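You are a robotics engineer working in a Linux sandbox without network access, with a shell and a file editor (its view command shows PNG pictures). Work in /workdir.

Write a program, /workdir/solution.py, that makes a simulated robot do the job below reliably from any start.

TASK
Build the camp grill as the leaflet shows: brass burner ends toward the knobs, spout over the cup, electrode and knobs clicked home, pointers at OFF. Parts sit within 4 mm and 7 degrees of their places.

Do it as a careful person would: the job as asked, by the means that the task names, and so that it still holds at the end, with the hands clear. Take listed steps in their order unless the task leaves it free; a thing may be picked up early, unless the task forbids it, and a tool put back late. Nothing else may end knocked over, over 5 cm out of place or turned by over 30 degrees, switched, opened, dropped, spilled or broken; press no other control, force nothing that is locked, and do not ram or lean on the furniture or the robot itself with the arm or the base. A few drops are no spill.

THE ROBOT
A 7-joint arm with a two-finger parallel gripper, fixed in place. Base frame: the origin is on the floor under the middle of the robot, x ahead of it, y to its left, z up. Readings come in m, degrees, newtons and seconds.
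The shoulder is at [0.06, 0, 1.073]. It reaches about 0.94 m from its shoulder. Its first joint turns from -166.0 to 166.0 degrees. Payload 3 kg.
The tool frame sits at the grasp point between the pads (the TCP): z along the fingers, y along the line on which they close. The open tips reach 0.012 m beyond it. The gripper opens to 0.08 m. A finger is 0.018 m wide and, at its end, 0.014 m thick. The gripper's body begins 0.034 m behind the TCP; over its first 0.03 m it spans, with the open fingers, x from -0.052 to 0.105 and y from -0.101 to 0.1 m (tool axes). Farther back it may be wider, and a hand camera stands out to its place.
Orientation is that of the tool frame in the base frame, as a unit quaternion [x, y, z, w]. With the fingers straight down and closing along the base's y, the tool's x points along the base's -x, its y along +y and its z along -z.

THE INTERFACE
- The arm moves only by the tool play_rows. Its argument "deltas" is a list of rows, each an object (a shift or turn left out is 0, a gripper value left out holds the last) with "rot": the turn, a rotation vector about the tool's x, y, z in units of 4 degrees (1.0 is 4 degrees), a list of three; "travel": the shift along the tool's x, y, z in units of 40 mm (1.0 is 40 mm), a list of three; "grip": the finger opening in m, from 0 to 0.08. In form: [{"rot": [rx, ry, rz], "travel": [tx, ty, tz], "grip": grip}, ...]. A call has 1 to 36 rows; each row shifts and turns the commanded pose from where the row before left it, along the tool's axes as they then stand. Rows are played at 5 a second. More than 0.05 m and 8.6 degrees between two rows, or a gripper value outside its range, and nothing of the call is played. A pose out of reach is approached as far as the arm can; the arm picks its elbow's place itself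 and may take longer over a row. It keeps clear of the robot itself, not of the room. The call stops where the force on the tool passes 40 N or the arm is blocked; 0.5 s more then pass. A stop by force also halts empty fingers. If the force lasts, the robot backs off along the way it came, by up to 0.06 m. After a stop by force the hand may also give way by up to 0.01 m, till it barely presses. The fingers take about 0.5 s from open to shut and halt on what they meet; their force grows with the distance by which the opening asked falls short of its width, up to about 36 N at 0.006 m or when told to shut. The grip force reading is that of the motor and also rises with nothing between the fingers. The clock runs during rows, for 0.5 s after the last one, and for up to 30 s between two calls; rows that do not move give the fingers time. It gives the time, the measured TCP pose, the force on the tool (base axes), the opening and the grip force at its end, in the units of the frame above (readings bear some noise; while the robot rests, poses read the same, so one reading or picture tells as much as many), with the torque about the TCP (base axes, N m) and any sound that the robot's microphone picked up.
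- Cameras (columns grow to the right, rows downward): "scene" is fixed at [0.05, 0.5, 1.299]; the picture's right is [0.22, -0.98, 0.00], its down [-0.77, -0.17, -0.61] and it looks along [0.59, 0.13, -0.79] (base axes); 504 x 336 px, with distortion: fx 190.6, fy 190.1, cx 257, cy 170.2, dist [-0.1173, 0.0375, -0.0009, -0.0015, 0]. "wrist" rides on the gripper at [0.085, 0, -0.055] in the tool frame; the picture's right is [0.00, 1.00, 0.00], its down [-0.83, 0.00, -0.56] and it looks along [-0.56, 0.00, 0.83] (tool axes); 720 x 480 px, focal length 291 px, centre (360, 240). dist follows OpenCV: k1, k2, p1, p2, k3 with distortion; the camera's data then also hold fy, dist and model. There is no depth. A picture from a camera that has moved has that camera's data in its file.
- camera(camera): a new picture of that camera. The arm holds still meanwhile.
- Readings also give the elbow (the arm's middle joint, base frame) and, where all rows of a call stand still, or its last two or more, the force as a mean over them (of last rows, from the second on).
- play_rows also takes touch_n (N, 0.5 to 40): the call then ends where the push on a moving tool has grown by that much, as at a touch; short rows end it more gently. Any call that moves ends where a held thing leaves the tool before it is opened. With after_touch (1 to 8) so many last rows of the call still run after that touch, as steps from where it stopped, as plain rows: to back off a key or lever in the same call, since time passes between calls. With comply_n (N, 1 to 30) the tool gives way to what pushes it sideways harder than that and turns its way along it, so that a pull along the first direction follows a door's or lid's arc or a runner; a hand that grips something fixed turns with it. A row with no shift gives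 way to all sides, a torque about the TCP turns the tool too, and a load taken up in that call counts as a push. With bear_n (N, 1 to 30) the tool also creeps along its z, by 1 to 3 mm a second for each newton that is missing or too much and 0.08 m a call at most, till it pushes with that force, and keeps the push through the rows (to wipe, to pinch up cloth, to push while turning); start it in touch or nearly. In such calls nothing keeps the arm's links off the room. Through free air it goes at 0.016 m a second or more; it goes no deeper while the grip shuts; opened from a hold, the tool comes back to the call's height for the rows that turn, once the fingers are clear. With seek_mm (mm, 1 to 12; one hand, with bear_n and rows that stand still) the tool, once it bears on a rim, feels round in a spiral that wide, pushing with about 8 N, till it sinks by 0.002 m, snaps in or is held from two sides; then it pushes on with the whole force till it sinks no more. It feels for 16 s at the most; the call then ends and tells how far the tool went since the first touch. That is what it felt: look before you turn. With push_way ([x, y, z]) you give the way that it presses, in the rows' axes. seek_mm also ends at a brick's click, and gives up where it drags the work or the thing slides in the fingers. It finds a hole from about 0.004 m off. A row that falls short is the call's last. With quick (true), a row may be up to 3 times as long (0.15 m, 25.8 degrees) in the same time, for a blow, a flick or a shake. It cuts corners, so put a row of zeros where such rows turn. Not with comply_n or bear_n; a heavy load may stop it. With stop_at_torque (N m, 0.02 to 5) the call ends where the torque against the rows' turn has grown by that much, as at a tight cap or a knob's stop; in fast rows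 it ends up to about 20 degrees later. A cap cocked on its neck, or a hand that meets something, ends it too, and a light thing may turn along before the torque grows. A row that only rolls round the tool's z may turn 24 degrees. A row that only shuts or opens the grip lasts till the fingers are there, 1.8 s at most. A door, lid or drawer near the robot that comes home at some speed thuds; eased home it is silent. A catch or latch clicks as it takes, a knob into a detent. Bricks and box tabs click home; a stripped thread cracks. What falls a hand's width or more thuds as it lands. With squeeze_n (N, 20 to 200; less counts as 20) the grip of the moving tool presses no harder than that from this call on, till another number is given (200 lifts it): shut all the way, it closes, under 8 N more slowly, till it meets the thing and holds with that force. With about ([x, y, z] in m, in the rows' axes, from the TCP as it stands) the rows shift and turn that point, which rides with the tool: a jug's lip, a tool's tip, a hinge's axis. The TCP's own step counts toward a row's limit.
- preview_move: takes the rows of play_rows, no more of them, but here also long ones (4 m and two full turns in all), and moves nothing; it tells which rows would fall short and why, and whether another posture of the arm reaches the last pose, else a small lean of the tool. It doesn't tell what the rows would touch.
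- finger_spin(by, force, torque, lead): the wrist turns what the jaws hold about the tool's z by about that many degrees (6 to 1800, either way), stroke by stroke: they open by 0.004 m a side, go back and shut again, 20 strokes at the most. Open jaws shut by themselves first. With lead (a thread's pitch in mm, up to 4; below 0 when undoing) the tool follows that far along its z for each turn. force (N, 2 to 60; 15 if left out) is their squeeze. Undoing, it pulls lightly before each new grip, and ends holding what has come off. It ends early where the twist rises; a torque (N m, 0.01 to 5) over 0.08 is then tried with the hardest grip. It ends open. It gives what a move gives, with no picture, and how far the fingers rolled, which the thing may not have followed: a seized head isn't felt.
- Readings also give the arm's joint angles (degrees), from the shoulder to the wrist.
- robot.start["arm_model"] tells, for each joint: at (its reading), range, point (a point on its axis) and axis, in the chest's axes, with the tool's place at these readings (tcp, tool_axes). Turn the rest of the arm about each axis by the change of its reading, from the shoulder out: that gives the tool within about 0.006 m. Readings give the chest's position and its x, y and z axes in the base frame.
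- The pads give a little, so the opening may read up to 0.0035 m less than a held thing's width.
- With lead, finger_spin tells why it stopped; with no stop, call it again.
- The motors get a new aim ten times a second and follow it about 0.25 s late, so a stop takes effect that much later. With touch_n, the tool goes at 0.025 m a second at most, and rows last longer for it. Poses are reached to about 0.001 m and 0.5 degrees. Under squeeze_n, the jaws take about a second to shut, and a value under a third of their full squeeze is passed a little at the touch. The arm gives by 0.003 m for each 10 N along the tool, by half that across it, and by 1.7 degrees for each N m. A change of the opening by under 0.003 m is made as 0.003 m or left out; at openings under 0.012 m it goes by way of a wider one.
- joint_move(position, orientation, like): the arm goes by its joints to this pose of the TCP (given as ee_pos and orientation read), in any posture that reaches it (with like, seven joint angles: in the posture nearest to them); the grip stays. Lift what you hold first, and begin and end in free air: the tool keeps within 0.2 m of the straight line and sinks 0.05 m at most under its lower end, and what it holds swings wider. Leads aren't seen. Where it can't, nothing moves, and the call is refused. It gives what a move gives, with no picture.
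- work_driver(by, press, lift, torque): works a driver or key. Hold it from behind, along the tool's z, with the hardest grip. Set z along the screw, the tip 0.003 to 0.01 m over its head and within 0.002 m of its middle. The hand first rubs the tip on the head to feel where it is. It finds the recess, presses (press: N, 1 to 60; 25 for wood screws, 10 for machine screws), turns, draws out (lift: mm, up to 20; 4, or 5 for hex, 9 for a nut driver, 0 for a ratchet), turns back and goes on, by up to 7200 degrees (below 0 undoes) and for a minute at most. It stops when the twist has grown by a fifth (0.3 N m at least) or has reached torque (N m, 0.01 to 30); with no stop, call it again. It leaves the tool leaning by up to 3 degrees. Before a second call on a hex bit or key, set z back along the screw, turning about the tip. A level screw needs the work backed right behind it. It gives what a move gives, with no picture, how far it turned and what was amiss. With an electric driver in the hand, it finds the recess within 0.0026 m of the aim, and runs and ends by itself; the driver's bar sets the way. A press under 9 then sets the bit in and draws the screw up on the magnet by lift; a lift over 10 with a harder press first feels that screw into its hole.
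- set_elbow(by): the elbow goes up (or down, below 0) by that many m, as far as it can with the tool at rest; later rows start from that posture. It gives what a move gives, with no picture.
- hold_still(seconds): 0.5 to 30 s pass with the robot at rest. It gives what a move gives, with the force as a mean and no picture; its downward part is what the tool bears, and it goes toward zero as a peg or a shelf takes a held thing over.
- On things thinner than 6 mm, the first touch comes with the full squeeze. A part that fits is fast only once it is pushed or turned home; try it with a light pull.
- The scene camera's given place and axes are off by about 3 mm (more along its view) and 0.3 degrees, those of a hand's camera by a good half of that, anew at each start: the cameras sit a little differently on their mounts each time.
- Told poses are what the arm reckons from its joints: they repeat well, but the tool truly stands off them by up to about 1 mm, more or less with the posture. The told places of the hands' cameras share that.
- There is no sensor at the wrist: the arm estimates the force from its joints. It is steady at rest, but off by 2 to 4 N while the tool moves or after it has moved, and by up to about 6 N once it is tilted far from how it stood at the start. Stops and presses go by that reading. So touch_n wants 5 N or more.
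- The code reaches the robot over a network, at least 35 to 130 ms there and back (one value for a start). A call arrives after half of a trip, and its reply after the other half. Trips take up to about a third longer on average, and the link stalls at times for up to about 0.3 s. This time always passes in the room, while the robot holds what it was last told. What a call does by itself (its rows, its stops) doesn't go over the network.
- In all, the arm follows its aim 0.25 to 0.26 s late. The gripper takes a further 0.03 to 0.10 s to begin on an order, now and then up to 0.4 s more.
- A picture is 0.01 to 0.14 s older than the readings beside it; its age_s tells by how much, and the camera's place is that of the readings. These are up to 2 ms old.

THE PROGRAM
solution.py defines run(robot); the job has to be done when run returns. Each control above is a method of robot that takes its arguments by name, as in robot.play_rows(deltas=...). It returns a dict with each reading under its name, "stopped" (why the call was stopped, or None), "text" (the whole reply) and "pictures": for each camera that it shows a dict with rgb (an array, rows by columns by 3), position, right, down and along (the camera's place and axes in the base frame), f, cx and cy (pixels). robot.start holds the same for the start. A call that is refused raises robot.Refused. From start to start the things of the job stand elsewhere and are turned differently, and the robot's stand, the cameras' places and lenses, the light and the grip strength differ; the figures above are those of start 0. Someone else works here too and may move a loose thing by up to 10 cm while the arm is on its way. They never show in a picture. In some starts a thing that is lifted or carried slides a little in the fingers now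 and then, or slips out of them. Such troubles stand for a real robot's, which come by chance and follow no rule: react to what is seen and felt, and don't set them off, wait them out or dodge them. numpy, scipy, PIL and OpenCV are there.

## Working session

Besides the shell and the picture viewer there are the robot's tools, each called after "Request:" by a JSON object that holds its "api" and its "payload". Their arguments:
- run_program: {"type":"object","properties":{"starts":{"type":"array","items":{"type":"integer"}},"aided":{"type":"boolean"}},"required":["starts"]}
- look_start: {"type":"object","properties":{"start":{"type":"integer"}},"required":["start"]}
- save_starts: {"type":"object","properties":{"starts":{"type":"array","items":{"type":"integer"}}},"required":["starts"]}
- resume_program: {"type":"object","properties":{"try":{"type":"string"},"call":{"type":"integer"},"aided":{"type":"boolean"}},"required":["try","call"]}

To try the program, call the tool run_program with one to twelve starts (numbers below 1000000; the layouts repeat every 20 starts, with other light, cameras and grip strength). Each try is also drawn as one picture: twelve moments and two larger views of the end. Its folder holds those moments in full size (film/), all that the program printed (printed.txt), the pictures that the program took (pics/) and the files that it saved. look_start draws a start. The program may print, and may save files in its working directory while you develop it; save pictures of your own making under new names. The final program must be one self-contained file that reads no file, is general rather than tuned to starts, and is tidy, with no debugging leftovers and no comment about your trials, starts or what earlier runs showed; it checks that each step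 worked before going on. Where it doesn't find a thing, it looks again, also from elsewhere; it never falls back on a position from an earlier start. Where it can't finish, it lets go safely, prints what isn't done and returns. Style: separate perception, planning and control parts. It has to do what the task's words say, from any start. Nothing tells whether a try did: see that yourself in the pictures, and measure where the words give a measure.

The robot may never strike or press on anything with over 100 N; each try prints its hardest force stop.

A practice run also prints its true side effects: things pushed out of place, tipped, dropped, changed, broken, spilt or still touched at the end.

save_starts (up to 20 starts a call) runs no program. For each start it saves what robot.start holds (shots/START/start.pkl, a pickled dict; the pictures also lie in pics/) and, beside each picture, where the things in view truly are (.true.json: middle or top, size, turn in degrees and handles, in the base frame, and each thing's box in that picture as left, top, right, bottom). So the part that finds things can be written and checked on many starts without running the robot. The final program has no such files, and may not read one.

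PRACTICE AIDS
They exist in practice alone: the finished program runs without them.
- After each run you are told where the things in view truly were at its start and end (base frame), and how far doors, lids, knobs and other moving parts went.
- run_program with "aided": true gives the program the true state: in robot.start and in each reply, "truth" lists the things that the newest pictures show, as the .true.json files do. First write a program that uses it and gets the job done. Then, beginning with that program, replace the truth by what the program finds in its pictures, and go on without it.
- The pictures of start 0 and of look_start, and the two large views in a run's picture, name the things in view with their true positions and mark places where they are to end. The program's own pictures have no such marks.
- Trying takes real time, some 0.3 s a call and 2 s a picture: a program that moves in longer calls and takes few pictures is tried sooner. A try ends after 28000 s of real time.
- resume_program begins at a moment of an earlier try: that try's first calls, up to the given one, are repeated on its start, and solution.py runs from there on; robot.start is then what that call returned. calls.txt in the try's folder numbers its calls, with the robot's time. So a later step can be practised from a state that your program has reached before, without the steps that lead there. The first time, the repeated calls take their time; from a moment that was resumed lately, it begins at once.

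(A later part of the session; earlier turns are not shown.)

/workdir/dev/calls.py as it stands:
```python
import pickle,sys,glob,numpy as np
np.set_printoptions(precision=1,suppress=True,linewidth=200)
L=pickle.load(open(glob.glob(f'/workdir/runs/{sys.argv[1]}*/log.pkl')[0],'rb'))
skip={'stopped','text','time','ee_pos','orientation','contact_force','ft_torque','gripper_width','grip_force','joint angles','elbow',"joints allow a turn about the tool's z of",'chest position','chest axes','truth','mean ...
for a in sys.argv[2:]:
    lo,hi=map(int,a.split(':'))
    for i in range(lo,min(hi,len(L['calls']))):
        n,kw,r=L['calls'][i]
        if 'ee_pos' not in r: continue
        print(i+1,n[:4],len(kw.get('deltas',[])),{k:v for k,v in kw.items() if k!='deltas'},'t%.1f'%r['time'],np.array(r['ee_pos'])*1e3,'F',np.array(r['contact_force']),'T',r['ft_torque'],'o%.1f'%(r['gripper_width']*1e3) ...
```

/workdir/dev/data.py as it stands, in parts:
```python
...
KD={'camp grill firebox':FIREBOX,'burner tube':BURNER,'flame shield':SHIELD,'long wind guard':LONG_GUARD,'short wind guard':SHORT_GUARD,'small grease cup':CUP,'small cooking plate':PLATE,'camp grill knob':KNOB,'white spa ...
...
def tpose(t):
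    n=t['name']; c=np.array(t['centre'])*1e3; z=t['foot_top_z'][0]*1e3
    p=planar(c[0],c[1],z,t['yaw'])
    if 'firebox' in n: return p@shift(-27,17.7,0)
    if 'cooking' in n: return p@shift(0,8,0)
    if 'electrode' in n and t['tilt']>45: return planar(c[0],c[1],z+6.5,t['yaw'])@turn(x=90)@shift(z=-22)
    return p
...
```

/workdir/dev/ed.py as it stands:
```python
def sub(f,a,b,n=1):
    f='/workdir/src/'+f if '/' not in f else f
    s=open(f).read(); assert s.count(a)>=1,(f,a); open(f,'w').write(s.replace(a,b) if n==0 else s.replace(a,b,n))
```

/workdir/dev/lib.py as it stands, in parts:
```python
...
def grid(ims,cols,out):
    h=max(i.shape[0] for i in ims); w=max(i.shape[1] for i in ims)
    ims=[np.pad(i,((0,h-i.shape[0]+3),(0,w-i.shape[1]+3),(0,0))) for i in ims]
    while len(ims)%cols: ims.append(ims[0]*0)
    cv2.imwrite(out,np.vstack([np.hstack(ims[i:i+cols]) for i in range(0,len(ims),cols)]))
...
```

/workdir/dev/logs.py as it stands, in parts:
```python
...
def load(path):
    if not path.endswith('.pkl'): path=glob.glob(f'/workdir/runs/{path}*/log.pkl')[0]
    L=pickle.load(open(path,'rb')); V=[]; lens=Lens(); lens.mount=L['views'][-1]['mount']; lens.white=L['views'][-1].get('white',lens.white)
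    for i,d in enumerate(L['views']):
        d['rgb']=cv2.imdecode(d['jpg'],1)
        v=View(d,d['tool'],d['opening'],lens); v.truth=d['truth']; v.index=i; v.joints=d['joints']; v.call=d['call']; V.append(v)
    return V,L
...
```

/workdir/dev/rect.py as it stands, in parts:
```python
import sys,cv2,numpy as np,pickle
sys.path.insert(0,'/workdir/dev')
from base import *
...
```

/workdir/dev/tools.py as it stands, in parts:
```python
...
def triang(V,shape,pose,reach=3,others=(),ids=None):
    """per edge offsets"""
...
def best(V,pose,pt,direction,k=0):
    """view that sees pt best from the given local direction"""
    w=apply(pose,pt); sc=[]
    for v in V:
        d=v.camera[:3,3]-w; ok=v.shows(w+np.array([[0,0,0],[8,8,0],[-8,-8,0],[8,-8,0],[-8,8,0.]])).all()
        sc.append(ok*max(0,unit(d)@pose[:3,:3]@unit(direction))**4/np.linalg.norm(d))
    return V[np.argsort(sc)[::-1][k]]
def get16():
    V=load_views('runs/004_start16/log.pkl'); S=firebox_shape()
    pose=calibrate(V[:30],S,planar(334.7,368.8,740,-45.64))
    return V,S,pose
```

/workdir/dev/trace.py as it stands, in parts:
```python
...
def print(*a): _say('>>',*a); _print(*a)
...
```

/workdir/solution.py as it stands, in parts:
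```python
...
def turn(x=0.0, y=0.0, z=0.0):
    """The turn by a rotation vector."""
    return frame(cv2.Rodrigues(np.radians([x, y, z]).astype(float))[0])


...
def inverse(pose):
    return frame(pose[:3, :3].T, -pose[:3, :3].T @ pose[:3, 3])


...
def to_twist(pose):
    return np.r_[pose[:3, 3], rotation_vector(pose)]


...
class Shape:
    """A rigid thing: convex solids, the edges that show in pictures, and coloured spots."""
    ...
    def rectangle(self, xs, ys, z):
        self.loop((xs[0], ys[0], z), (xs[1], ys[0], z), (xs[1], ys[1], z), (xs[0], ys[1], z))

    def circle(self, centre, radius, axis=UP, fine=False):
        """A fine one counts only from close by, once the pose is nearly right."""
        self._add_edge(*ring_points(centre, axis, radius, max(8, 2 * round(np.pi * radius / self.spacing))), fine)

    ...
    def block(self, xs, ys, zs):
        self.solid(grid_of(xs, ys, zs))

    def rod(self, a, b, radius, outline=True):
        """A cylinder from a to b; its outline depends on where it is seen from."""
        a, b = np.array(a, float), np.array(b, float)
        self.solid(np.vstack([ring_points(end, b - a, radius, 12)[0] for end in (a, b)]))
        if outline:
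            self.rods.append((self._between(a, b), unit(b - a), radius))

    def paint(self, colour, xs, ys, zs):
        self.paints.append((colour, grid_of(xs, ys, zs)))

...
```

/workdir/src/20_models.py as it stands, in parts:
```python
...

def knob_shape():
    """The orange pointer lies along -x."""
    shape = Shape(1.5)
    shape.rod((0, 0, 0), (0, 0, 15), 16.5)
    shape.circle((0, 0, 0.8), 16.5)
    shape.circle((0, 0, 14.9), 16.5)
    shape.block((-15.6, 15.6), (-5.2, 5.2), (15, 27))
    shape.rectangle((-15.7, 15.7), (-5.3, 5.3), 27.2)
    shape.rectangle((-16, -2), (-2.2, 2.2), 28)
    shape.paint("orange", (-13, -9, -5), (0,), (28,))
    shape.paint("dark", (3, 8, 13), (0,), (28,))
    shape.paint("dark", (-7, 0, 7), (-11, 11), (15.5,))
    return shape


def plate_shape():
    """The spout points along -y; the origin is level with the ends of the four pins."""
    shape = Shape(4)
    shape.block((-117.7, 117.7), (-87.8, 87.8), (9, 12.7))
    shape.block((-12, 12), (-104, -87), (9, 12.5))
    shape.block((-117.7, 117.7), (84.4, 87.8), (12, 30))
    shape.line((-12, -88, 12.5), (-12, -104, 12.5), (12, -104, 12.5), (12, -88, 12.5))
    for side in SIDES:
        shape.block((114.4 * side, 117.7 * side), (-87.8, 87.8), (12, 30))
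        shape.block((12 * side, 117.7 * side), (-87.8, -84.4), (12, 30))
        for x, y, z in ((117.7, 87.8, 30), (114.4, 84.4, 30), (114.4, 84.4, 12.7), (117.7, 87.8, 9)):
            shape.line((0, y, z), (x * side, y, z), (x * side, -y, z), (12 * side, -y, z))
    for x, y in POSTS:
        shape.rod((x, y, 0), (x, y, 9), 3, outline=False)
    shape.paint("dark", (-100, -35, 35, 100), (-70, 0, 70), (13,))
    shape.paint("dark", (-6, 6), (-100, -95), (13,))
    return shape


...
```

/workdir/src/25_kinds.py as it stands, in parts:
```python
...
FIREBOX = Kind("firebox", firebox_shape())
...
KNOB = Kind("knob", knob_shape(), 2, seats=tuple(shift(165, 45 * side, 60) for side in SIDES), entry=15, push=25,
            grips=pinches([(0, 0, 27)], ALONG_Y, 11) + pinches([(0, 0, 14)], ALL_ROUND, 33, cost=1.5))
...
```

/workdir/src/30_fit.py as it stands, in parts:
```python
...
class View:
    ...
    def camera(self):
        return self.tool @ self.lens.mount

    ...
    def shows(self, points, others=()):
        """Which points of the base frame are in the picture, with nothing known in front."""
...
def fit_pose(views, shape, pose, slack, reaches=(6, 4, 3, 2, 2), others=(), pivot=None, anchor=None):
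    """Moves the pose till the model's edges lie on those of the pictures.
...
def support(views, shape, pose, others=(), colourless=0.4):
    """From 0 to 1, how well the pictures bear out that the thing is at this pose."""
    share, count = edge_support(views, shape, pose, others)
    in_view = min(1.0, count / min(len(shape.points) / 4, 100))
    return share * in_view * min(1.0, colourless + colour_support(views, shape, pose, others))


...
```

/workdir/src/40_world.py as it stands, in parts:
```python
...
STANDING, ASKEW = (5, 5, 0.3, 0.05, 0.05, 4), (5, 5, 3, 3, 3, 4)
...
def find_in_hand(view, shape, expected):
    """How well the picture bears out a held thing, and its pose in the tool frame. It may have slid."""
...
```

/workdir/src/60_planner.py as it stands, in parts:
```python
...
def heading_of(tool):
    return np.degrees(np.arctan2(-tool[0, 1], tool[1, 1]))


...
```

Request:
{"api": "run_program", "payload": {"starts": [12], "aided": true}}

```text
start 12: the program ran to its end; ended at 130 s after 93 calls; force stops 0; side effects: none; picture: runs/013_start12/film.png
truly, at the start (base frame, m): camp grill firebox middle [0.314, 0.373, 0.781], turned -45.0 degrees; burner tube middle [0.444, 0.062, 0.752], turned -45.0 degrees; flame shield middle [0.523, 0.141, 0.753], turned -45.0 degrees; burner tube middle [0.48, 0.098, 0.752], turned -45.0 degrees; flame shield middle [0.573, 0.191, 0.753], turned -45.0 degrees; long wind guard middle [0.182, 0.712, 0.778], turned -45.0 degrees; short wind guard middle [0.624, 0.27, 0.778], turned -45.0 degrees; short wind guard middle [0.626, 0.216, 0.778], turned -45.0 degrees; small grease cup middle [0.047, 0.455, 0.762], turned -45.0 degrees; small cooking plate middle [0.089, 0.619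, 0.759], turned -45.0 degrees; camp grill knob middle [-0.085, 0.587, 0.758], turned -45.0 degrees; camp grill knob middle [-0.021, 0.544, 0.758], turned 128.0 degrees; white spark electrode middle [-0.001, 0.503, 0.768], turned -45.0 degrees; camp grill leaflet middle [0.487, 0.644, 0.873], turned -41.0 degrees; camp grill plate tray middle [0.081, 0.612, 0.751], turned -45.0 degrees
truly, at the end (base frame, m): camp grill firebox middle [0.314, 0.373, 0.781], turned -45.0 degrees; burner tube middle [0.444, 0.062, 0.752], turned -45.0 degrees; flame shield middle [0.523, 0.141, 0.753], turned -45.0 degrees; burner tube middle [0.488, 0.105, 0.752], turned -45.0 degrees; flame shield middle [0.573, 0.191, 0.753], turned -45.0 degrees; long wind guard middle [0.182, 0.712, 0.778], turned -45.0 degrees; short wind guard middle [0.624, 0.27, 0.778], turned -45.0 degrees; short wind guard middle [0.626, 0.216, 0.778], turned -45.0 degrees; small grease cup middle [0.047, 0.455, 0.762], turned -45.0 degrees; small cooking plate middle [0.089, 0.619, 0.759], turned -45.0 degrees; camp grill knob middle [-0.085, 0.587, 0.758], turned -45.0 degrees; camp grill knob middle [-0.02, 0.544, 0.758], turned 128.0 degrees; burner tray middle [0.537, 0.156, 0.751], turned -45.0 degrees
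electrode in place, 0.4 mm and 0.7 degrees off
andler.put(places[choice], kind.entry, kind.push)
    ~~~~~~~~~~~~~~~~^^^^^^^^^^^^^^^^^^^^^^^^^^^^^^^^^^^^^^^
  File "solution.py", line 1708, in g
    r=f(self,*a,**k)
  File "solution.py", line 1599, in put
    scout.travel(raised(self.tool_for(place), max(entry + 40, POST_TOP + 20 - place[2, 3])))
    ~~~~~~~~~~~~^^^^^^^^^^^^^^^^^^^^^^^^^^^^^^^^^^^^^^^^^^^^^^^^^^^^^^^^^^^^^^^^^^^^^^^^^^^^
  File "solution.py", line 1708, in g
    r=f(self,*a,**k)
  File "solution.py", line 1459, in travel
    raise Trouble("the arm was stopped on its way")
<run_path>.Trouble: the arm was stopped on its way
```

```bash
cd /workdir; cat runs/013_start12/trace.txt | grep -v "^  \|\] q " | sed -n '/shield in place/,$p' | cut -c1-150
```

```text
(no output)
```

```bash
cd /workdir; cat runs/013_start12/trace.txt | grep -v "^  " | tail -12 | cut -c1-150; python3 dev/calls.py 013 84:93 | cut -c1-420; python3 - <<'E'
import pickle,numpy as np
L=pickle.load(open('/workdir/runs/013_start12/log.pkl','rb'))
for i in range(86,93):
    n,kw,r=L['calls'][i]
    print(i+1,n,[(t['centre'],t['tilt']) for t in r.get('truth',[]) if 'tube' in t['name']])
print(r['text'][:400])
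E
```

```text
[74|v15] plan burner ('1.3', np.int64(34), array([ 0.,  0., 16.]), 'h-45', 'p0', None)
[76|v15] q [ 33   5 -19 151   4  25  55]
[78|v16] refit burner 0.83 [-0.4  0.4  0.7  0.  -0.  -0.2] z744.2
[78|v16] plan burner ('1.3', np.int64(34), array([ 0.,  0., 16.]), 'h-45', 'p0', None)
[80|v16] q [ 29  17 -13 149  16  15  47]
[82|v17] refit burner 0.81 [-0.   0.2  0.5 -0.   0.   0. ] z744.7
[86|v17] sink 0 err [-0.   0.1  0.2] [0.2 0.3 0. ] F [-0.7  0.9  0.4] None
[91|v18] hold 0.79 [ 0.3  0.1 -0.3 -0.1 -0.2  0.1] o19.5 F [-0.1  1.4 -1.6]
[93|v18] Traceback (most recent call last):
<run_path>.Trouble: the arm was stopped on its way

[93|v18] cpu 20
85 play 7 {'touch_n': 7} t121.6 [479.6  98.9 766.1] F [0.1 0.8 0. ] T [-0.26, 0.09, -0.02] o33.5 g 0.1  
86 play 5 {'touch_n': 7} t123.2 [479.7  98.7 760.9] F [-0.7  0.9  0.4] T [-0.05, -0.13, -0.07] o33.5 g 0.2  
87 play 1 {'squeeze_n': 200.0} t124.1 [479.7  98.7 760.9] F [-0.6  0.7  0.7] T [-0.06, -0.17, -0.02] o19.5 g 23.4  
88 hold 0 {'seconds': 0.5} t125.1 [479.7  98.7 760.9] F [-0.7  0.8  0.6] T [0.0, -0.13, -0.06] o19.5 g 22.4  
89 play 6 {} t126.9 [479.7  98.7 790.9] F [-0.3  1.4 -1.2] T [-0.08, -0.1, 0.06] o19.5 g 22.6  
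90 hold 0 {'seconds': 0.5} t127.9 [480.   98.7 790.9] F [-0.1  1.4 -1.6] T [-0.08, -0.07, 0.06] o19.5 g 22.9  
93 play 24 {} t129.8 [473.1 114.8 850.5] F [-1.5  0.6  0.9] T [0.03, -0.12, -0.13] o0.0 g 18.3 stopped in row 6: the held thing left the tool; the commanded pose is now the measured one {'stopped in row 6': 'the held thing left the tool; the commanded pose is now the measured one'}
87 play_rows [([0.444, 0.062, 0.752], 0), ([0.48, 0.098, 0.752], 0)]
88 hold_still [([0.444, 0.062, 0.752], 0), ([0.48, 0.098, 0.752], 0)]
89 play_rows [([0.444, 0.062, 0.752], 0), ([0.48, 0.098, 0.782], 0)]
90 hold_still [([0.444, 0.062, 0.752], 0), ([0.48, 0.098, 0.782], 0)]
91 camera [([0.444, 0.062, 0.752], 0), ([0.48, 0.098, 0.782], 0)]
92 preview_move [([0.444, 0.062, 0.752], 0), ([0.48, 0.098, 0.782], 0)]
93 play_rows [([0.444, 0.062, 0.752], 0), ([0.488, 0.105, 0.752], 0)]
time: 129.8
ee_pos: [0.4731, 0.1148, 0.8505]
orientation: [0.383, 0.924, -0.001, -0.002]
contact_force: [-1.5, 0.6, 0.9]
ft_torque: [0.03, -0.12, -0.13]
gripper_width: 0.0
grip_force: 18.3
joint angles: [37.0, 6.4, -20.4, 150.8, 5.8, 23.5, 56.3]
elbow: [0.1671, 0.0439, 1.3782]
joints allow a turn about the tool's z of: [100.0, -270.0]
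chest position: [-0.0, -0.0003, 1.0728]
chest axes: [[1.0, -0.0
```

Request:
{"api": "run_program", "payload": {"starts": [17,6], "aided": true}}

```text
start 17: the program ran to its end; ended at 88 s after 56 calls; force stops 0; side effects: none; picture: runs/014_start17/film.png
truly, at the start (base frame, m): camp grill firebox middle [0.338, 0.35, 0.781], turned -45.0 degrees; burner tube middle [0.479, 0.027, 0.752], turned -45.0 degrees; flame shield middle [0.559, 0.106, 0.753], turned -45.0 degrees; burner tube middle [0.515, 0.063, 0.752], turned -45.0 degrees; flame shield middle [0.608, 0.155, 0.753], turned -45.0 degrees; long wind guard middle [0.217, 0.677, 0.778], turned -45.0 degrees; short wind guard middle [0.659, 0.235, 0.778], turned -45.0 degrees; short wind guard middle [0.661, 0.18, 0.778], turned -45.0 degrees; small grease cup middle [0.083, 0.419, 0.762], turned -45.0 degrees; small cooking plate middle [0.125, 0.584, 0.759], turned -45.0 degrees; camp grill knob middle [-0.053, 0.566, 0.758], turned 100.0 degrees; camp grill knob middle [0.013, 0.508, 0.758], turned -24.0 degrees; white spark electrode middle [0.035, 0.467, 0.768], turned -45.0 degrees; camp grill leaflet middle [0.578, 0.552, 0.873], turned -43.0 degrees; camp grill plate tray middle [0.117, 0.576, 0.751], turned -45.0 degrees; burner tray middle [0.573, 0.12, 0.751], turned -45.0 degrees
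truly, at the end (base frame, m): camp grill firebox middle [0.338, 0.35, 0.781], turned -45.0 degrees; burner tube middle [0.479, 0.027, 0.752], turned -45.0 degrees; flame shield middle [0.559, 0.106, 0.753], turned -45.0 degrees; burner tube middle [0.515, 0.063, 0.752], turned -45.0 degrees; flame shield middle [0.608, 0.155, 0.753], turned -45.0 degrees; long wind guard middle [0.217, 0.677, 0.778], turned -45.0 degrees; short wind guard middle [0.659, 0.235, 0.778], turned -45.0 degrees; short wind guard middle [0.661, 0.18, 0.778], turned -45.0 degrees; small grease cup middle [0.083, 0.419, 0.762], turned -45.0 degrees; small cooking plate middle [0.125, 0.584, 0.759], turned -45.0 degrees; camp grill knob middle [-0.053, 0.566, 0.758], turned 100.0 degrees; camp grill knob middle [0.013, 0.508, 0.758], turned -24.0 degrees; white spark electrode middle [0.277, 0.424, 0.767], turned 25.0 degrees; camp grill plate tray middle [0.117, 0.576, 0.751], turned -45.0 degrees; camp grill leaflet middle [0.578, 0.552, 0.873], turned -43.0 degrees
andler.put(places[choice], kind.entry, kind.push)
    ~~~~~~~~~~~~~~~~^^^^^^^^^^^^^^^^^^^^^^^^^^^^^^^^^^^^^^^
  File "solution.py", line 1708, in g
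    r=f(self,*a,**k)
  File "solution.py", line 1599, in put
    scout.travel(raised(self.tool_for(place), max(entry + 40, POST_TOP + 20 - place[2, 3])))
    ~~~~~~~~~~~~^^^^^^^^^^^^^^^^^^^^^^^^^^^^^^^^^^^^^^^^^^^^^^^^^^^^^^^^^^^^^^^^^^^^^^^^^^^^
  File "solution.py", line 1708, in g
    r=f(self,*a,**k)
  File "solution.py", line 1459, in travel
    raise Trouble("the arm was stopped on its way")
<run_path>.Trouble: the arm was stopped on its way

start 6: the program ran to its end; ended at 405 s after 298 calls; force stops 0; side effects: cg knob0 is still touched; picture: runs/014_start6/film.png
truly, at the start (base frame, m): camp grill firebox middle [0.506, 0.351, 0.781], turned 134.0 degrees; burner tube middle [0.621, 0.027, 0.752], turned -45.0 degrees; flame shield middle [0.7, 0.106, 0.753], turned -45.0 degrees; burner tube middle [0.657, 0.063, 0.752], turned -45.0 degrees; flame shield middle [0.75, 0.155, 0.753], turned -45.0 degrees; long wind guard middle [0.359, 0.677, 0.778], turned -45.0 degrees; short wind guard middle [0.8, 0.235, 0.778], turned -45.0 degrees; short wind guard middle [0.803, 0.18, 0.778], turned -45.0 degrees; small grease cup middle [0.224, 0.419, 0.762], turned -45.0 degrees; small cooking plate middle [0.266, 0.584, 0.759], turned -45.0 degrees; camp grill knob middle [0.092, 0.552, 0.758], turned -45.0 degrees; camp grill knob middle [0.137, 0.506, 0.758], turned -45.0 degrees; white spark electrode middle [0.176, 0.467, 0.768], turned -45.0 degrees; camp grill plate tray middle [0.258, 0.576, 0.751], turned -45.0 degrees
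truly, at the end (base frame, m): camp grill firebox middle [0.506, 0.351, 0.781], turned 134.0 degrees; burner tube middle [0.478, 0.289, 0.777], turned 134.0 degrees; flame shield middle [0.544, 0.35, 0.801], turned -47.0 degrees; burner tube middle [0.543, 0.35, 0.777], turned 133.0 degrees; flame shield middle [0.479, 0.289, 0.801], turned -46.0 degrees; short wind guard middle [0.801, 0.235, 0.778], turned -45.0 degrees; short wind guard middle [0.803, 0.18, 0.778], turned -45.0 degrees; small grease cup middle [0.596, 0.4, 0.787], turned -46.0 degrees; small cooking plate middle [0.266, 0.584, 0.759], turned -45.0 degrees; camp grill knob middle [0.366, 0.407, 0.829], turned 134.0 degrees; camp grill knob middle [0.137, 0.506, 0.758], turned -45.0 degrees; white spark electrode middle [0.511, 0.319, 0.784], turned -89.0 degrees; camp grill plate tray middle [0.258, 0.576, 0.751], turned -45.0 degrees; camp grill leaflet middle [0.681, 0.591, 0.873], turned -38.0 degrees
electrode in place, 0.6 mm and 0.5 degrees off
burner in place, 0.5 mm and 0.2 degrees off
burner in place, 0.5 mm and 0.1 degrees off
flame shield in place, 1.2 mm and 0.2 degrees off
flame shield in place, 1.0 mm and 0.2 degrees off
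grease cup in place, 0.4 mm and 0.4 degrees off
on.py", line 1729, in run
    try: _run(_S)
         ~~~~^^^^
  File "solution.py", line 1672, in run
    Job(robot).build()
    ~~~~~~~~~~~~~~~~^^
  File "solution.py", line 1668, in build
    self.install(kind)
    ~~~~~~~~~~~~^^^^^^
  File "solution.py", line 1656, in install
    self.handler.put(places[choice], kind.entry, kind.push)
    ~~~~~~~~~~~~~~~~^^^^^^^^^^^^^^^^^^^^^^^^^^^^^^^^^^^^^^^
  File "solution.py", line 1708, in g
    r=f(self,*a,**k)
  File "solution.py", line 1610, in put
    raise Trouble(f"the {thing.kind.name} did not go in")
<run_path>.Trouble: the knob did not go in
```

```bash
cd /workdir; for r in runs/014_*; do echo $r; cat $r/trace.txt | grep -v "^  \|\] q " | sed -n '/shield in place/,$p' | sed 's/np.int64//; s/array//; s/stopped in row.*/TOUCH/' | cut -c1-130; done
```

```text
runs/014_start17
runs/014_start6
[181|v33] >> flame shield in place, 1.2 mm and 0.2 degrees off
[182|v33] plan flame shield ('12.7', 70, ([  0. , -14. ,  26.7]), 'h45', 'p0', 14)
[186|v34] refit flame shield 0.89 [ 0.1 -0.2  0.4  0.  -0.   0. ] z743.1
[186|v34] plan flame shield ('12.7', 70, ([  0. , -14. ,  26.7]), 'h45', 'p0', 14)
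[190|v35] refit flame shield 0.82 [ 0.1  0.2  0.4  0.  -0.   0. ] z743.4
[194|v35] sink -5 err [0.3 0.4 2. ] [0.1 0.  0.1] F [ 1.2 -0.6  0.9] TOUCH
[197|v35] plan flame shield ('0.8', (54), ([ 0. ,  0. , 13.5]), 'h-45', 'p10', None)
[201|v36] refit flame shield 0.89 [-2.2 -1.1 -0.9 -0.  -0.  -0.3] z743.8
[201|v36] plan flame shield ('0.8', (54), ([ 0. ,  0. , 13.5]), 'h-45', 'p10', None)
[205|v37] refit flame shield 0.85 [ 0.   0.2 -0.3  0.   0.  -0. ] z743.5
[209|v37] sink 0 err [-0.2  0.2  0.5] [-0.2  0.   0.3] F [0.7 0.3 0.8] None
[214|v38] hold 0.89 [-0.  -0.3  0.7 -1.2  0.4  0. ] o39.6 F [ 0.   0.2 -1.5]
[218|v39] hold 0.80 [ 0.   0.  -0.1  0.4  0.2  0. ] o39.6 F [ 0.2 -1.5 -1.6]
[218|v39] refit firebox 0.76 [ 0.3  0.3  0.3 -0.  -0.   0. ] z739.3
[220|v39] sink 20 err [-0.4  0.1 20.3] [ 0.1 -0.1 -0.1] F [-0.3 -2.3 -0.1] None
[222|v40] hold 0.84 [ 0.   0.  -0.5 -0.1 -0.4 -0. ] o39.6 F [-0.3 -2.3 -0.2]
[222|v40] refit firebox 0.77 [-0.5 -0.2 -0.   0.   0.  -0.1] z739.3
[226|v40] sink -5 err [0.2 0.4 0.6] [ 0.  -0.1 -0.1] F [-0.7 -1.1  0.1] TOUCH
[229|v40] put short 0.6 clicks 1
[231|v41] refit firebox 0.79 [ 0.4  0.   0.2 -0.   0.   0. ] z739.5
[231|v41] refit flame shield 0.82 [ 0.6 -0.1 -0.3  0.   0.  -0. ] z791.8
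[231|v41] >> flame shield in place, 1.0 mm and 0.2 degrees off
[232|v41] plan grease cup ('0.2', np.float64(69.2), ([ 0.,  0., 31.]), 'h45', 'p0', None)
[236|v42] refit grease cup 0.92 [-0.1 -0.4 -0.2 -0.   0.   0.5] z743.4
[236|v42] plan grease cup ('0.2', np.float64(69.2), ([ 0.,  0., 31.]), 'h45', 'p0', None)
[240|v43] refit grease cup 0.89 [ 0.1 -0.2 -0.  -0.   0.   0. ] z743.3
[244|v43] sink 0 err [-0.6 -0.5  0.2] [0.3 0.3 0.1] F [ 0.2 -2.  -0.2] None
[249|v44] hold 0.81 [-0.7 -0.   0.6  0.3 -0.8  0.4] o55.7 F [-0.4 -0.4 -0.5]
[253|v45] hold 0.83 [ 0.2 -0.  -0.3  0.1 -0.2  0.3] o55.7 F [-0.5 -1.2  0.4]
[253|v45] refit firebox 0.77 [-0.1 -0.4 -0.1  0.   0.   0.1] z739.4
[255|v45] sink 26 err [-0.7 -0.1 26. ] [-0.1  0.2 -0.3] F [ 0.3 -0.7 -0.6] None
[257|v46] hold 0.67 [ 0.4 -0.  -0.3 -0.   0.1 -0. ] o55.7 F [ 0.3 -0.8 -0.6]
[257|v46] refit firebox 0.78 [-0.2 -0.2 -0.2 -0.  -0.   0. ] z739.2
[261|v46] sink -5 err [0.4 0.1 0.3] [ 0.3 -0.3  0.3] F [ 0.1 -1.1  1.1] TOUCH
[264|v46] put short 0.3 clicks 1
[266|v47] refit firebox 0.74 [-0.2  0.2  0.1  0.   0.  -0. ] z739.3
[266|v47] refit grease cup 0.76 [ 0.3  0.9 -0.2  0.  -0.   0.3] z768.4
[266|v47] >> grease cup in place, 0.4 mm and 0.4 degrees off
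[267|v47] plan knob ('0.6', (25), ([ 0.,  0., 27.]), 'h133', 'p0', None)
[272|v48] refit knob 0.72 [ 0.3  0.2  0.1  0.  -0.  -0.1] z744.6
[272|v48] plan knob ('0.6', (25), ([ 0.,  0., 27.]), 'h133', 'p0', None)
[277|v49] refit knob 0.68 [ 0.1 -0.1  0.3  0.  -0.   0.6] z744.9
[281|v49] sink 0 err [-0.   0.2  1.8] [ 0.   0.1 -0.1] F [-0.6 -0.6  2.6] TOUCH
[286|v50] hold 0.69 [-0.7 -0.  -0.3 -0.3  3.3 -0. ] o11.2 F [-0.5 -1.1  0.4]
[291|v51] hold 0.69 [ 0.1 -0.1 -0.2  0.6  0.7  0.1] o11.2 F [-0.3 -0.1 -0.2]
[291|v51] refit firebox 0.80 [ 0.  -0.2 -0.2 -0.   0.  -0. ] z739.0
[293|v51] sink 25 err [ 0.2 -0.3 25.1] [-0.   0.1 -0.4] F [ 1.1 -0.3 -0.1] None
[295|v52] hold 0.72 [ 0.1  0.  -0.1 -0.6  0.1  0.1] o11.2 F [ 0.9 -0.2 -0.1]
[295|v52] refit firebox 0.80 [-0.1  0.2 -0.2  0.  -0.  -0. ] z738.9
[298|v52] sink -5 err [-0.1  0.1 16.5] [-0.1  0.2 -0.3] F [0.  0.6 1.6] TOUCH
[298|v52] Traceback (most recent call last):
<run_path>.Trouble: the knob did not go in

[298|v52] cpu 27
```

```bash
cd /workdir; python3 dev/calls.py 014_start6 278:283 295:298 | cut -c1-200; python3 dev/ov.py 014_start6 2 3 230,60,490,300 49 50 51 52
```

```text
279 play 7 {'touch_n': 7} t379.3 [ 91.6 551.  785.5] F [-0.1 -0.5  0.2] T [-0.12, -0.15, 0.09] o24.6 g 0.0  
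280 play 7 {'touch_n': 7} t381.2 [ 93.3 551.  778. ] F [-0.3  0.   0.4] T [-0.1, -0.08, 0.12] o24.6 g 0.0  
281 play 6 {'touch_n': 7} t383.0 [ 92.2 551.1 773.7] F [-0.6 -0.6  2.6] T [0.09, -0.17, 0.19] o24.6 g 0.1 stopped in row 6: the force on the tool changed by as much as was asked; the commanded pose no
282 play 1 {'squeeze_n': 200.0} t383.9 [ 92.1 551.1 773.9] F [-0.9 -0.8  2.6] T [0.12, -0.15, 0.17] o11.2 g 27.2  
283 hold 0 {'seconds': 0.5} t385.0 [ 92.1 551.1 773.9] F [-1.  -0.9  2.5] T [0.12, -0.15, 0.17] o11.2 g 26.6  
296 play 5 {'touch_n': 7} t402.5 [365.2 407.7 847.7] F [ 0.2 -1.9 -0.2] T [0.11, -0.16, 0.14] o11.2 g 27.3  
297 play 4 {'touch_n': 7} t403.9 [365.2 407.8 844.4] F [-1.1  1.5  2. ] T [0.05, -0.11, 0.09] o11.2 g 26.4  
298 play 7 {'touch_n': 7} t405.1 [365.2 407.8 844.1] F [0.  0.6 1.6] T [0.05, -0.09, -0.03] o11.2 g 27.1 stopped in row 3: the force on the tool changed by as much as was asked; the commanded pose now
```

View /workdir/tmp/a.png

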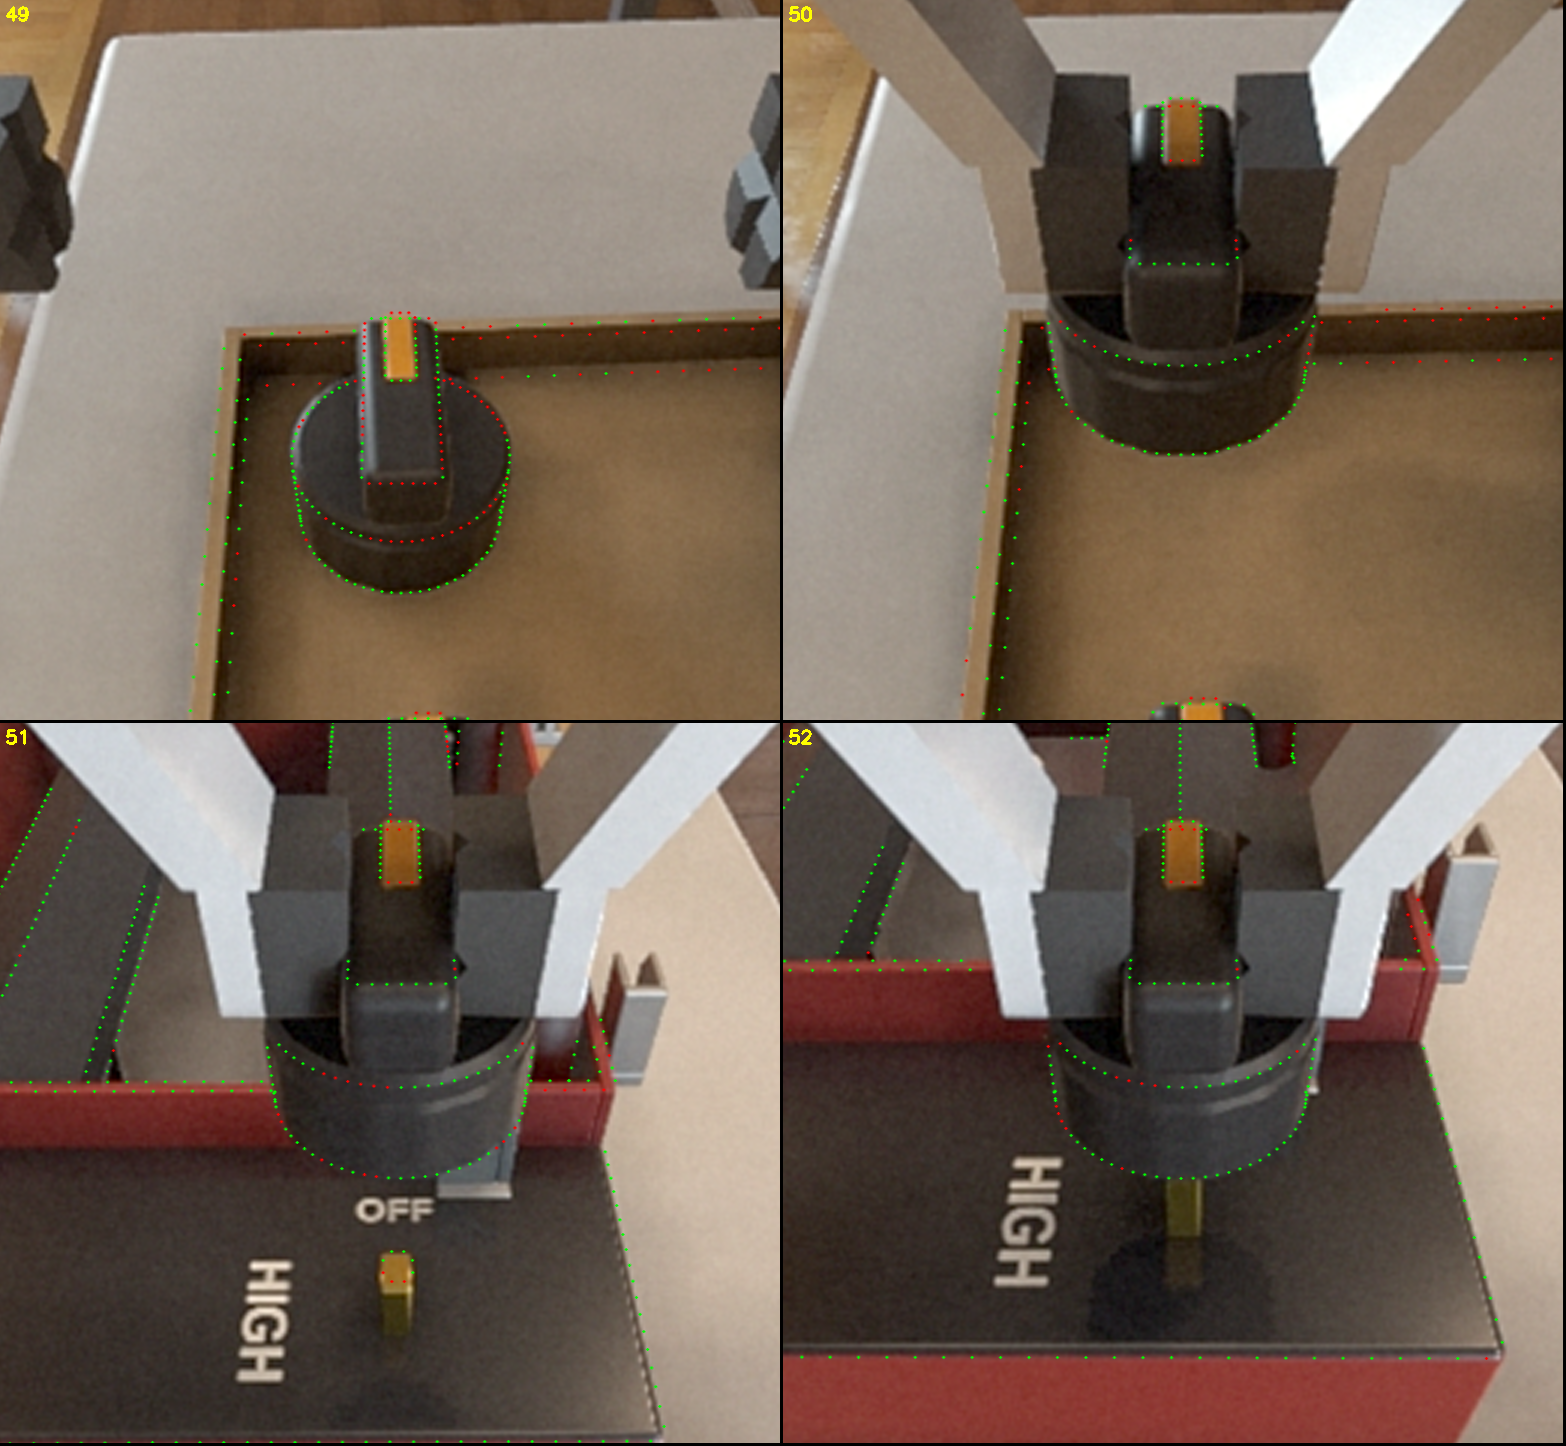

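```bash
cd /workdir; cat > tmp/t1.py <<'E'
import sys; sys.path.insert(0,'dev')
from data import *
V,L=load('014_start6'); KN={k.name:k for k in KD.values()}
def W(i): return [(KN[n],p) for n,p,_ in L['views'][i]['world']]
ks=[p for k,p in W(49) if k is KNOB]; k=min(ks,key=lambda p:np.linalg.norm(p[:2,3]-V[49].tool[:2,3]))
k=fit_pose([V[48],V[49]],KNOB.shape,k,STANDING); print(k[:3,3],[ (t['centre'],t['tilt'],t['yaw']) for t in V[50].truth if 'knob' in t['name']],V[50].tool[:3,3],heading_of(V[50].tool))
fb=[p for kk,p in W(52) if kk is FIREBOX][0]
held=V[50].tool@L['views'][50]['load'][2]
R=tools.rect
ims=[R(V[49],k,'x',16.5,(-12,12),(-4,32),res=.08,step=2,label='49'),R(V[50],held,'x',16.5,(-12,12),(-4,32),res=.08,step=2,label='50'),R(V[50],held,'z',28,(-20,20),(-18,18),res=.08,step=2),R(V[49],k,'z',28,(-20,20),(-18,18),res=.08,step=2)]
V16,S,p16=tools.get16()
for d in ((1,0,1.5),(-1,0,1.5),(0,1,1.5),(0,-1,1.5)):
    ims.append(R(tools.best(V16,p16,(165,45,74.5),d),p16,'z',75,(155,175),(35,55),res=.06,step=2))
grid([np.hstack(ims[:4]),np.hstack(ims[4:])],1,'tmp/a.png')
E
python3 tmp/t1.py
```

```text
[ 92.24 550.94 744.9 ] [([0.092, 0.551, 0.788], 0, -47.0), ([0.137, 0.506, 0.758], 0, -45.0)] [ 92.09 550.64 803.41] 133.43022837643215
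```

View /workdir/tmp/a.png

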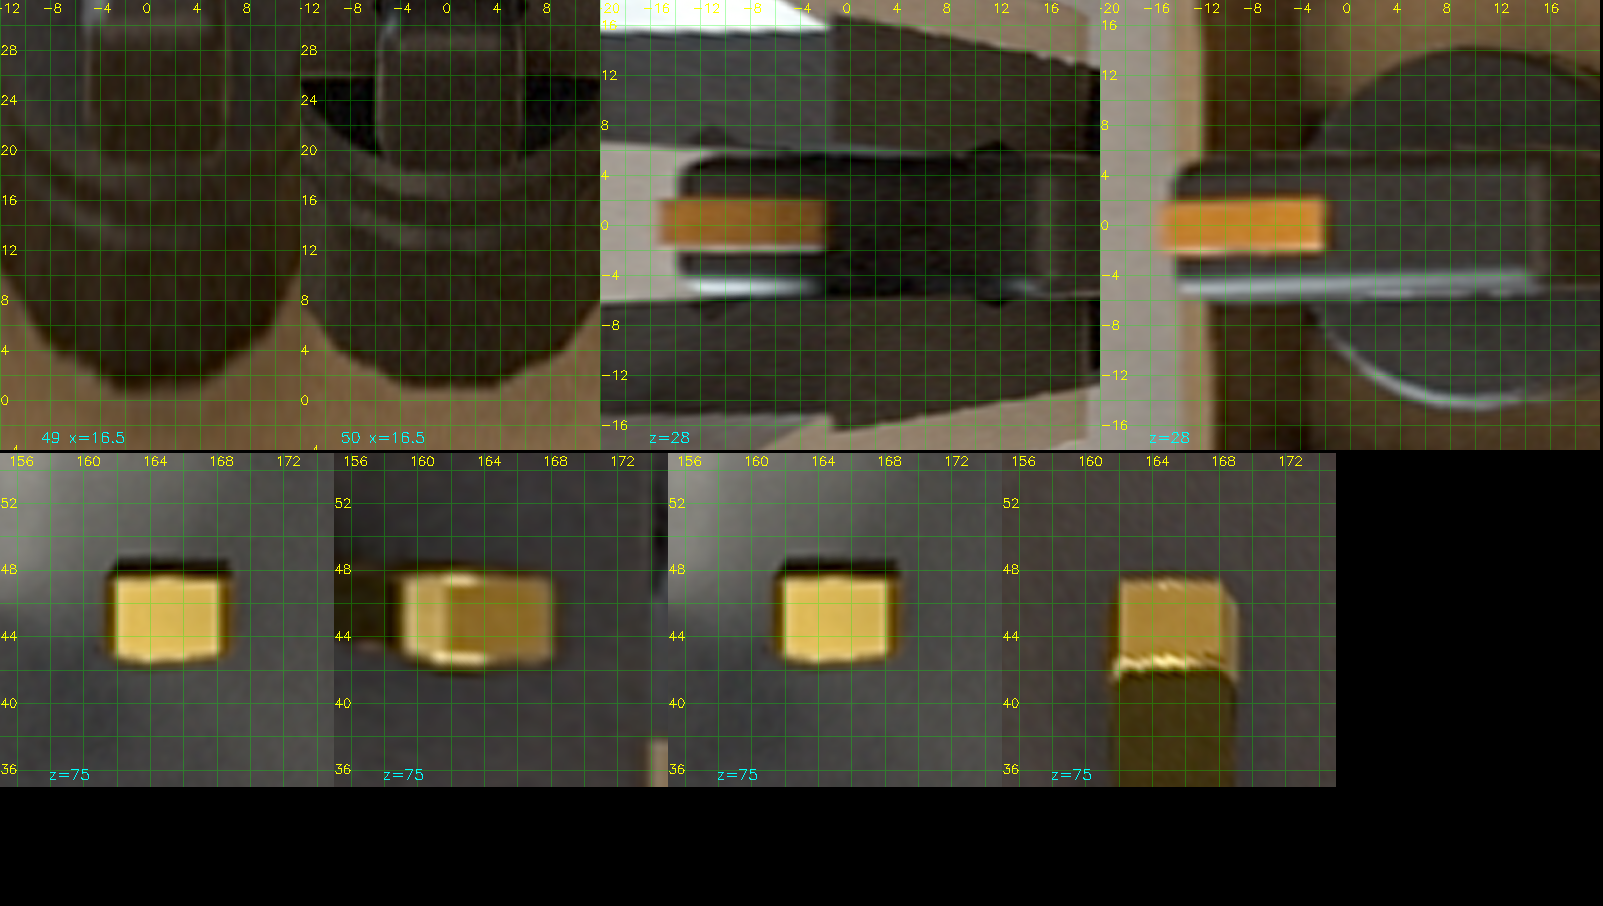

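```bash
cd /workdir; python3 - <<'E'
import sys; sys.path.insert(0,'/workdir/dev')
from ed import sub
s=open('src/20_models.py').read()
a=s.index('def knob_shape'); b=s.index('def plate_shape')
s=s[:a]+'''def knob_shape():
    """The orange pointer lies along -x."""
    shape = Shape(1.5)
    shape.rod((0, 0, 0.8), (0, 0, 13.5), 16.5)
    shape.rod((0, 0, 0), (0, 0, 17.5), 15.4, outline=False)
    shape.circle((0, 0, 0.8), 16.5)
    shape.circle((0, 0, 17.2), 15.8)
    shape.block((-15.3, 15.3), (-5.3, 5.3), (17, 27.5))
    shape.rectangle((-15.4, 15.4), (-5.4, 5.4), 27.5)
    shape.rectangle((-15.2, -1.8), (-2.1, 2.1), 28.6)
    shape.paint("orange", (-13, -9, -5), (0,), (28.6,))
    shape.paint("dark", (3, 8, 13), (0,), (28.3,))
    shape.paint("dark", (-7, 0, 7), (-11, 11), (17.6,))
    return shape


'''+s[b:]
open('src/20_models.py','w').write(s)
E
cat > tmp/t1.py <<'E'
import sys; sys.path.insert(0,'dev')
from data import *
V16,S,p16=tools.get16()
T={tuple(t['centre']):t for v in V16 for t in v.truth if 'knob' in t['name']}
for t in T.values():
    k=tpose(t); vs=[v for v in V16 if v.shows(k[:3,3][None])[0] and np.linalg.norm(v.camera[:3,3]-k[:3,3])<260]
    k=max((fit_pose(vs,KNOB.shape,g,STANDING) for g in (k,k@turn(z=180))),key=lambda p:support(vs,KNOB.shape,p))
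    print(len(vs),k[:3,3],support(vs,KNOB.shape,k)); tools.triang(vs,KNOB.shape,k,2.5)
V,L=load('014_start6'); KN={k.name:k for k in KD.values()}
def W(i): return [(KN[n],p) for n,p,_ in L['views'][i]['world']]
ks=[p for k,p in W(49) if k is KNOB]; k=min(ks,key=lambda p:np.linalg.norm(p[:2,3]-V[49].tool[:2,3]))
k2=fit_pose([V[48],V[49]],KNOB.shape,k,STANDING); print(to_twist(inverse(k)@k2)); tools.triang(V[48:50],KNOB.shape,k2,2.5)
h=L['views'][50]['load'][2]
for i in (50,51,52):
    q,hh=find_in_hand(V[i],KNOB.shape,h); print(q,to_twist(inverse(h)@hh))
E
python3 tmp/t1.py
```

```text
9 [-48.95 552.87 745.03] 0.6544815861413517
  0 circ [ 0.  -0.   0.8] r=16.50 -> [-0.12 -0.08  0.95] r=16.76 n=294 inl=0.72
  1 circ [-0.  -0.  17.2] r=15.80 -> [ 0.1   0.09 17.66] r=15.87 n=373 inl=0.54
  2 line [ 0.  -5.4 27.5] x -> [-0.   -5.47 26.98]  n=122 inl=0.58
  3 line [15.4 -0.  27.5] y -> [15.43 -0.   27.68]  n=49 inl=0.61
  4 line [-0.   5.4 27.5] x -> [-0.    5.5  27.31]  n=129 inl=0.69
  5 line [-15.4   0.   27.5] y -> [-15.18   0.    28.01]  n=35 inl=0.49
  6 line [-8.5 -2.1 28.6] x -> [-8.5  -2.   28.38]  n=45 inl=0.60
  7 line [-1.8  0.  28.6] y -> [-1.66  0.   28.55]  n=15 inl=0.60
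  8 line [-8.5  2.1 28.6] x -> [-8.5   1.89 29.02]  n=45 inl=1.00
  9 line [-15.2  -0.   28.6] y -> [-15.04   0.    28.1 ]  n=15 inl=0.60
12 [ -3.81 507.51 745.12] 0.684207007868521
  0 circ [ 0.  -0.   0.8] r=16.50 -> [-0.03 -0.03  1.09] r=16.87 n=407 inl=0.80
  1 circ [-0.  -0.  17.2] r=15.80 -> [ 0.18  0.12 17.61] r=15.79 n=633 inl=0.65
  2 line [ 0.  -5.4 27.5] x -> [-0.   -5.48 27.05]  n=252 inl=0.45
  3 line [15.4 -0.  27.5] y -> [15.3  -0.   27.79]  n=84 inl=0.67
  4 line [-0.   5.4 27.5] x -> [ 0.    5.59 27.17]  n=252 inl=0.59
  5 line [-15.4   0.   27.5] y -> [-15.16   0.    27.88]  n=84 inl=0.48
  6 line [-8.5 -2.1 28.6] x -> [-8.5  -2.06 28.52]  n=108 inl=0.83
  7 line [-1.8  0.  28.6] y -> [-1.98  0.   28.78]  n=36 inl=0.83
  8 line [-8.5  2.1 28.6] x -> [-8.5   2.05 28.71]  n=108 inl=0.83
  9 line [-15.2  -0.   28.6] y -> [-15.17   0.    28.74]  n=36 inl=0.78
[ 0.1  -0.06  0.33  0.01 -0.01  1.22]
  0 circ [ 0.  -0.   0.8] r=16.50 -> [0.21 0.22 0.86] r=16.46 n=70 inl=0.84
  1 circ [-0.  -0.  17.2] r=15.80 -> [-0.4  -0.15 16.67] r=16.04 n=117 inl=0.51
  2 line [ 0.  -5.4 27.5] x -> [ 0.   -5.54 28.07]  n=42 inl=0.98
  3 line [15.4 -0.  27.5] y -> [14.81 -0.   26.98]  n=14 inl=0.93
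  4 line [-0.   5.4 27.5] x -> [ 0.    5.55 27.91]  n=42 inl=0.46
  5 line [-15.4   0.   27.5] y -> [-15.98   0.    26.63]  n=14 inl=0.79
  6 line [-8.5 -2.1 28.6] x -> [-8.5 -2.1 28.6]  n=18 inl=1.00
  7 line [-1.8  0.  28.6] y -> [-1.58  0.   28.6 ]  n=6 inl=1.00
  8 line [-8.5  2.1 28.6] x -> [-8.5   2.13 28.21]  n=18 inl=1.00
  9 line [-15.2  -0.   28.6] y -> [-15.59  -0.    27.54]  n=6 inl=1.00
0.7624932382116154 [ 0.47 -0.28  0.02 -0.49 -1.66 -0.14]
0.7062869012234858 [ 1.21  0.3   0.3   0.25 -3.1  -0.06]
0.7352749412770563 [ 0.26  0.22 -0.28  0.15 -1.51 -0.19]
```

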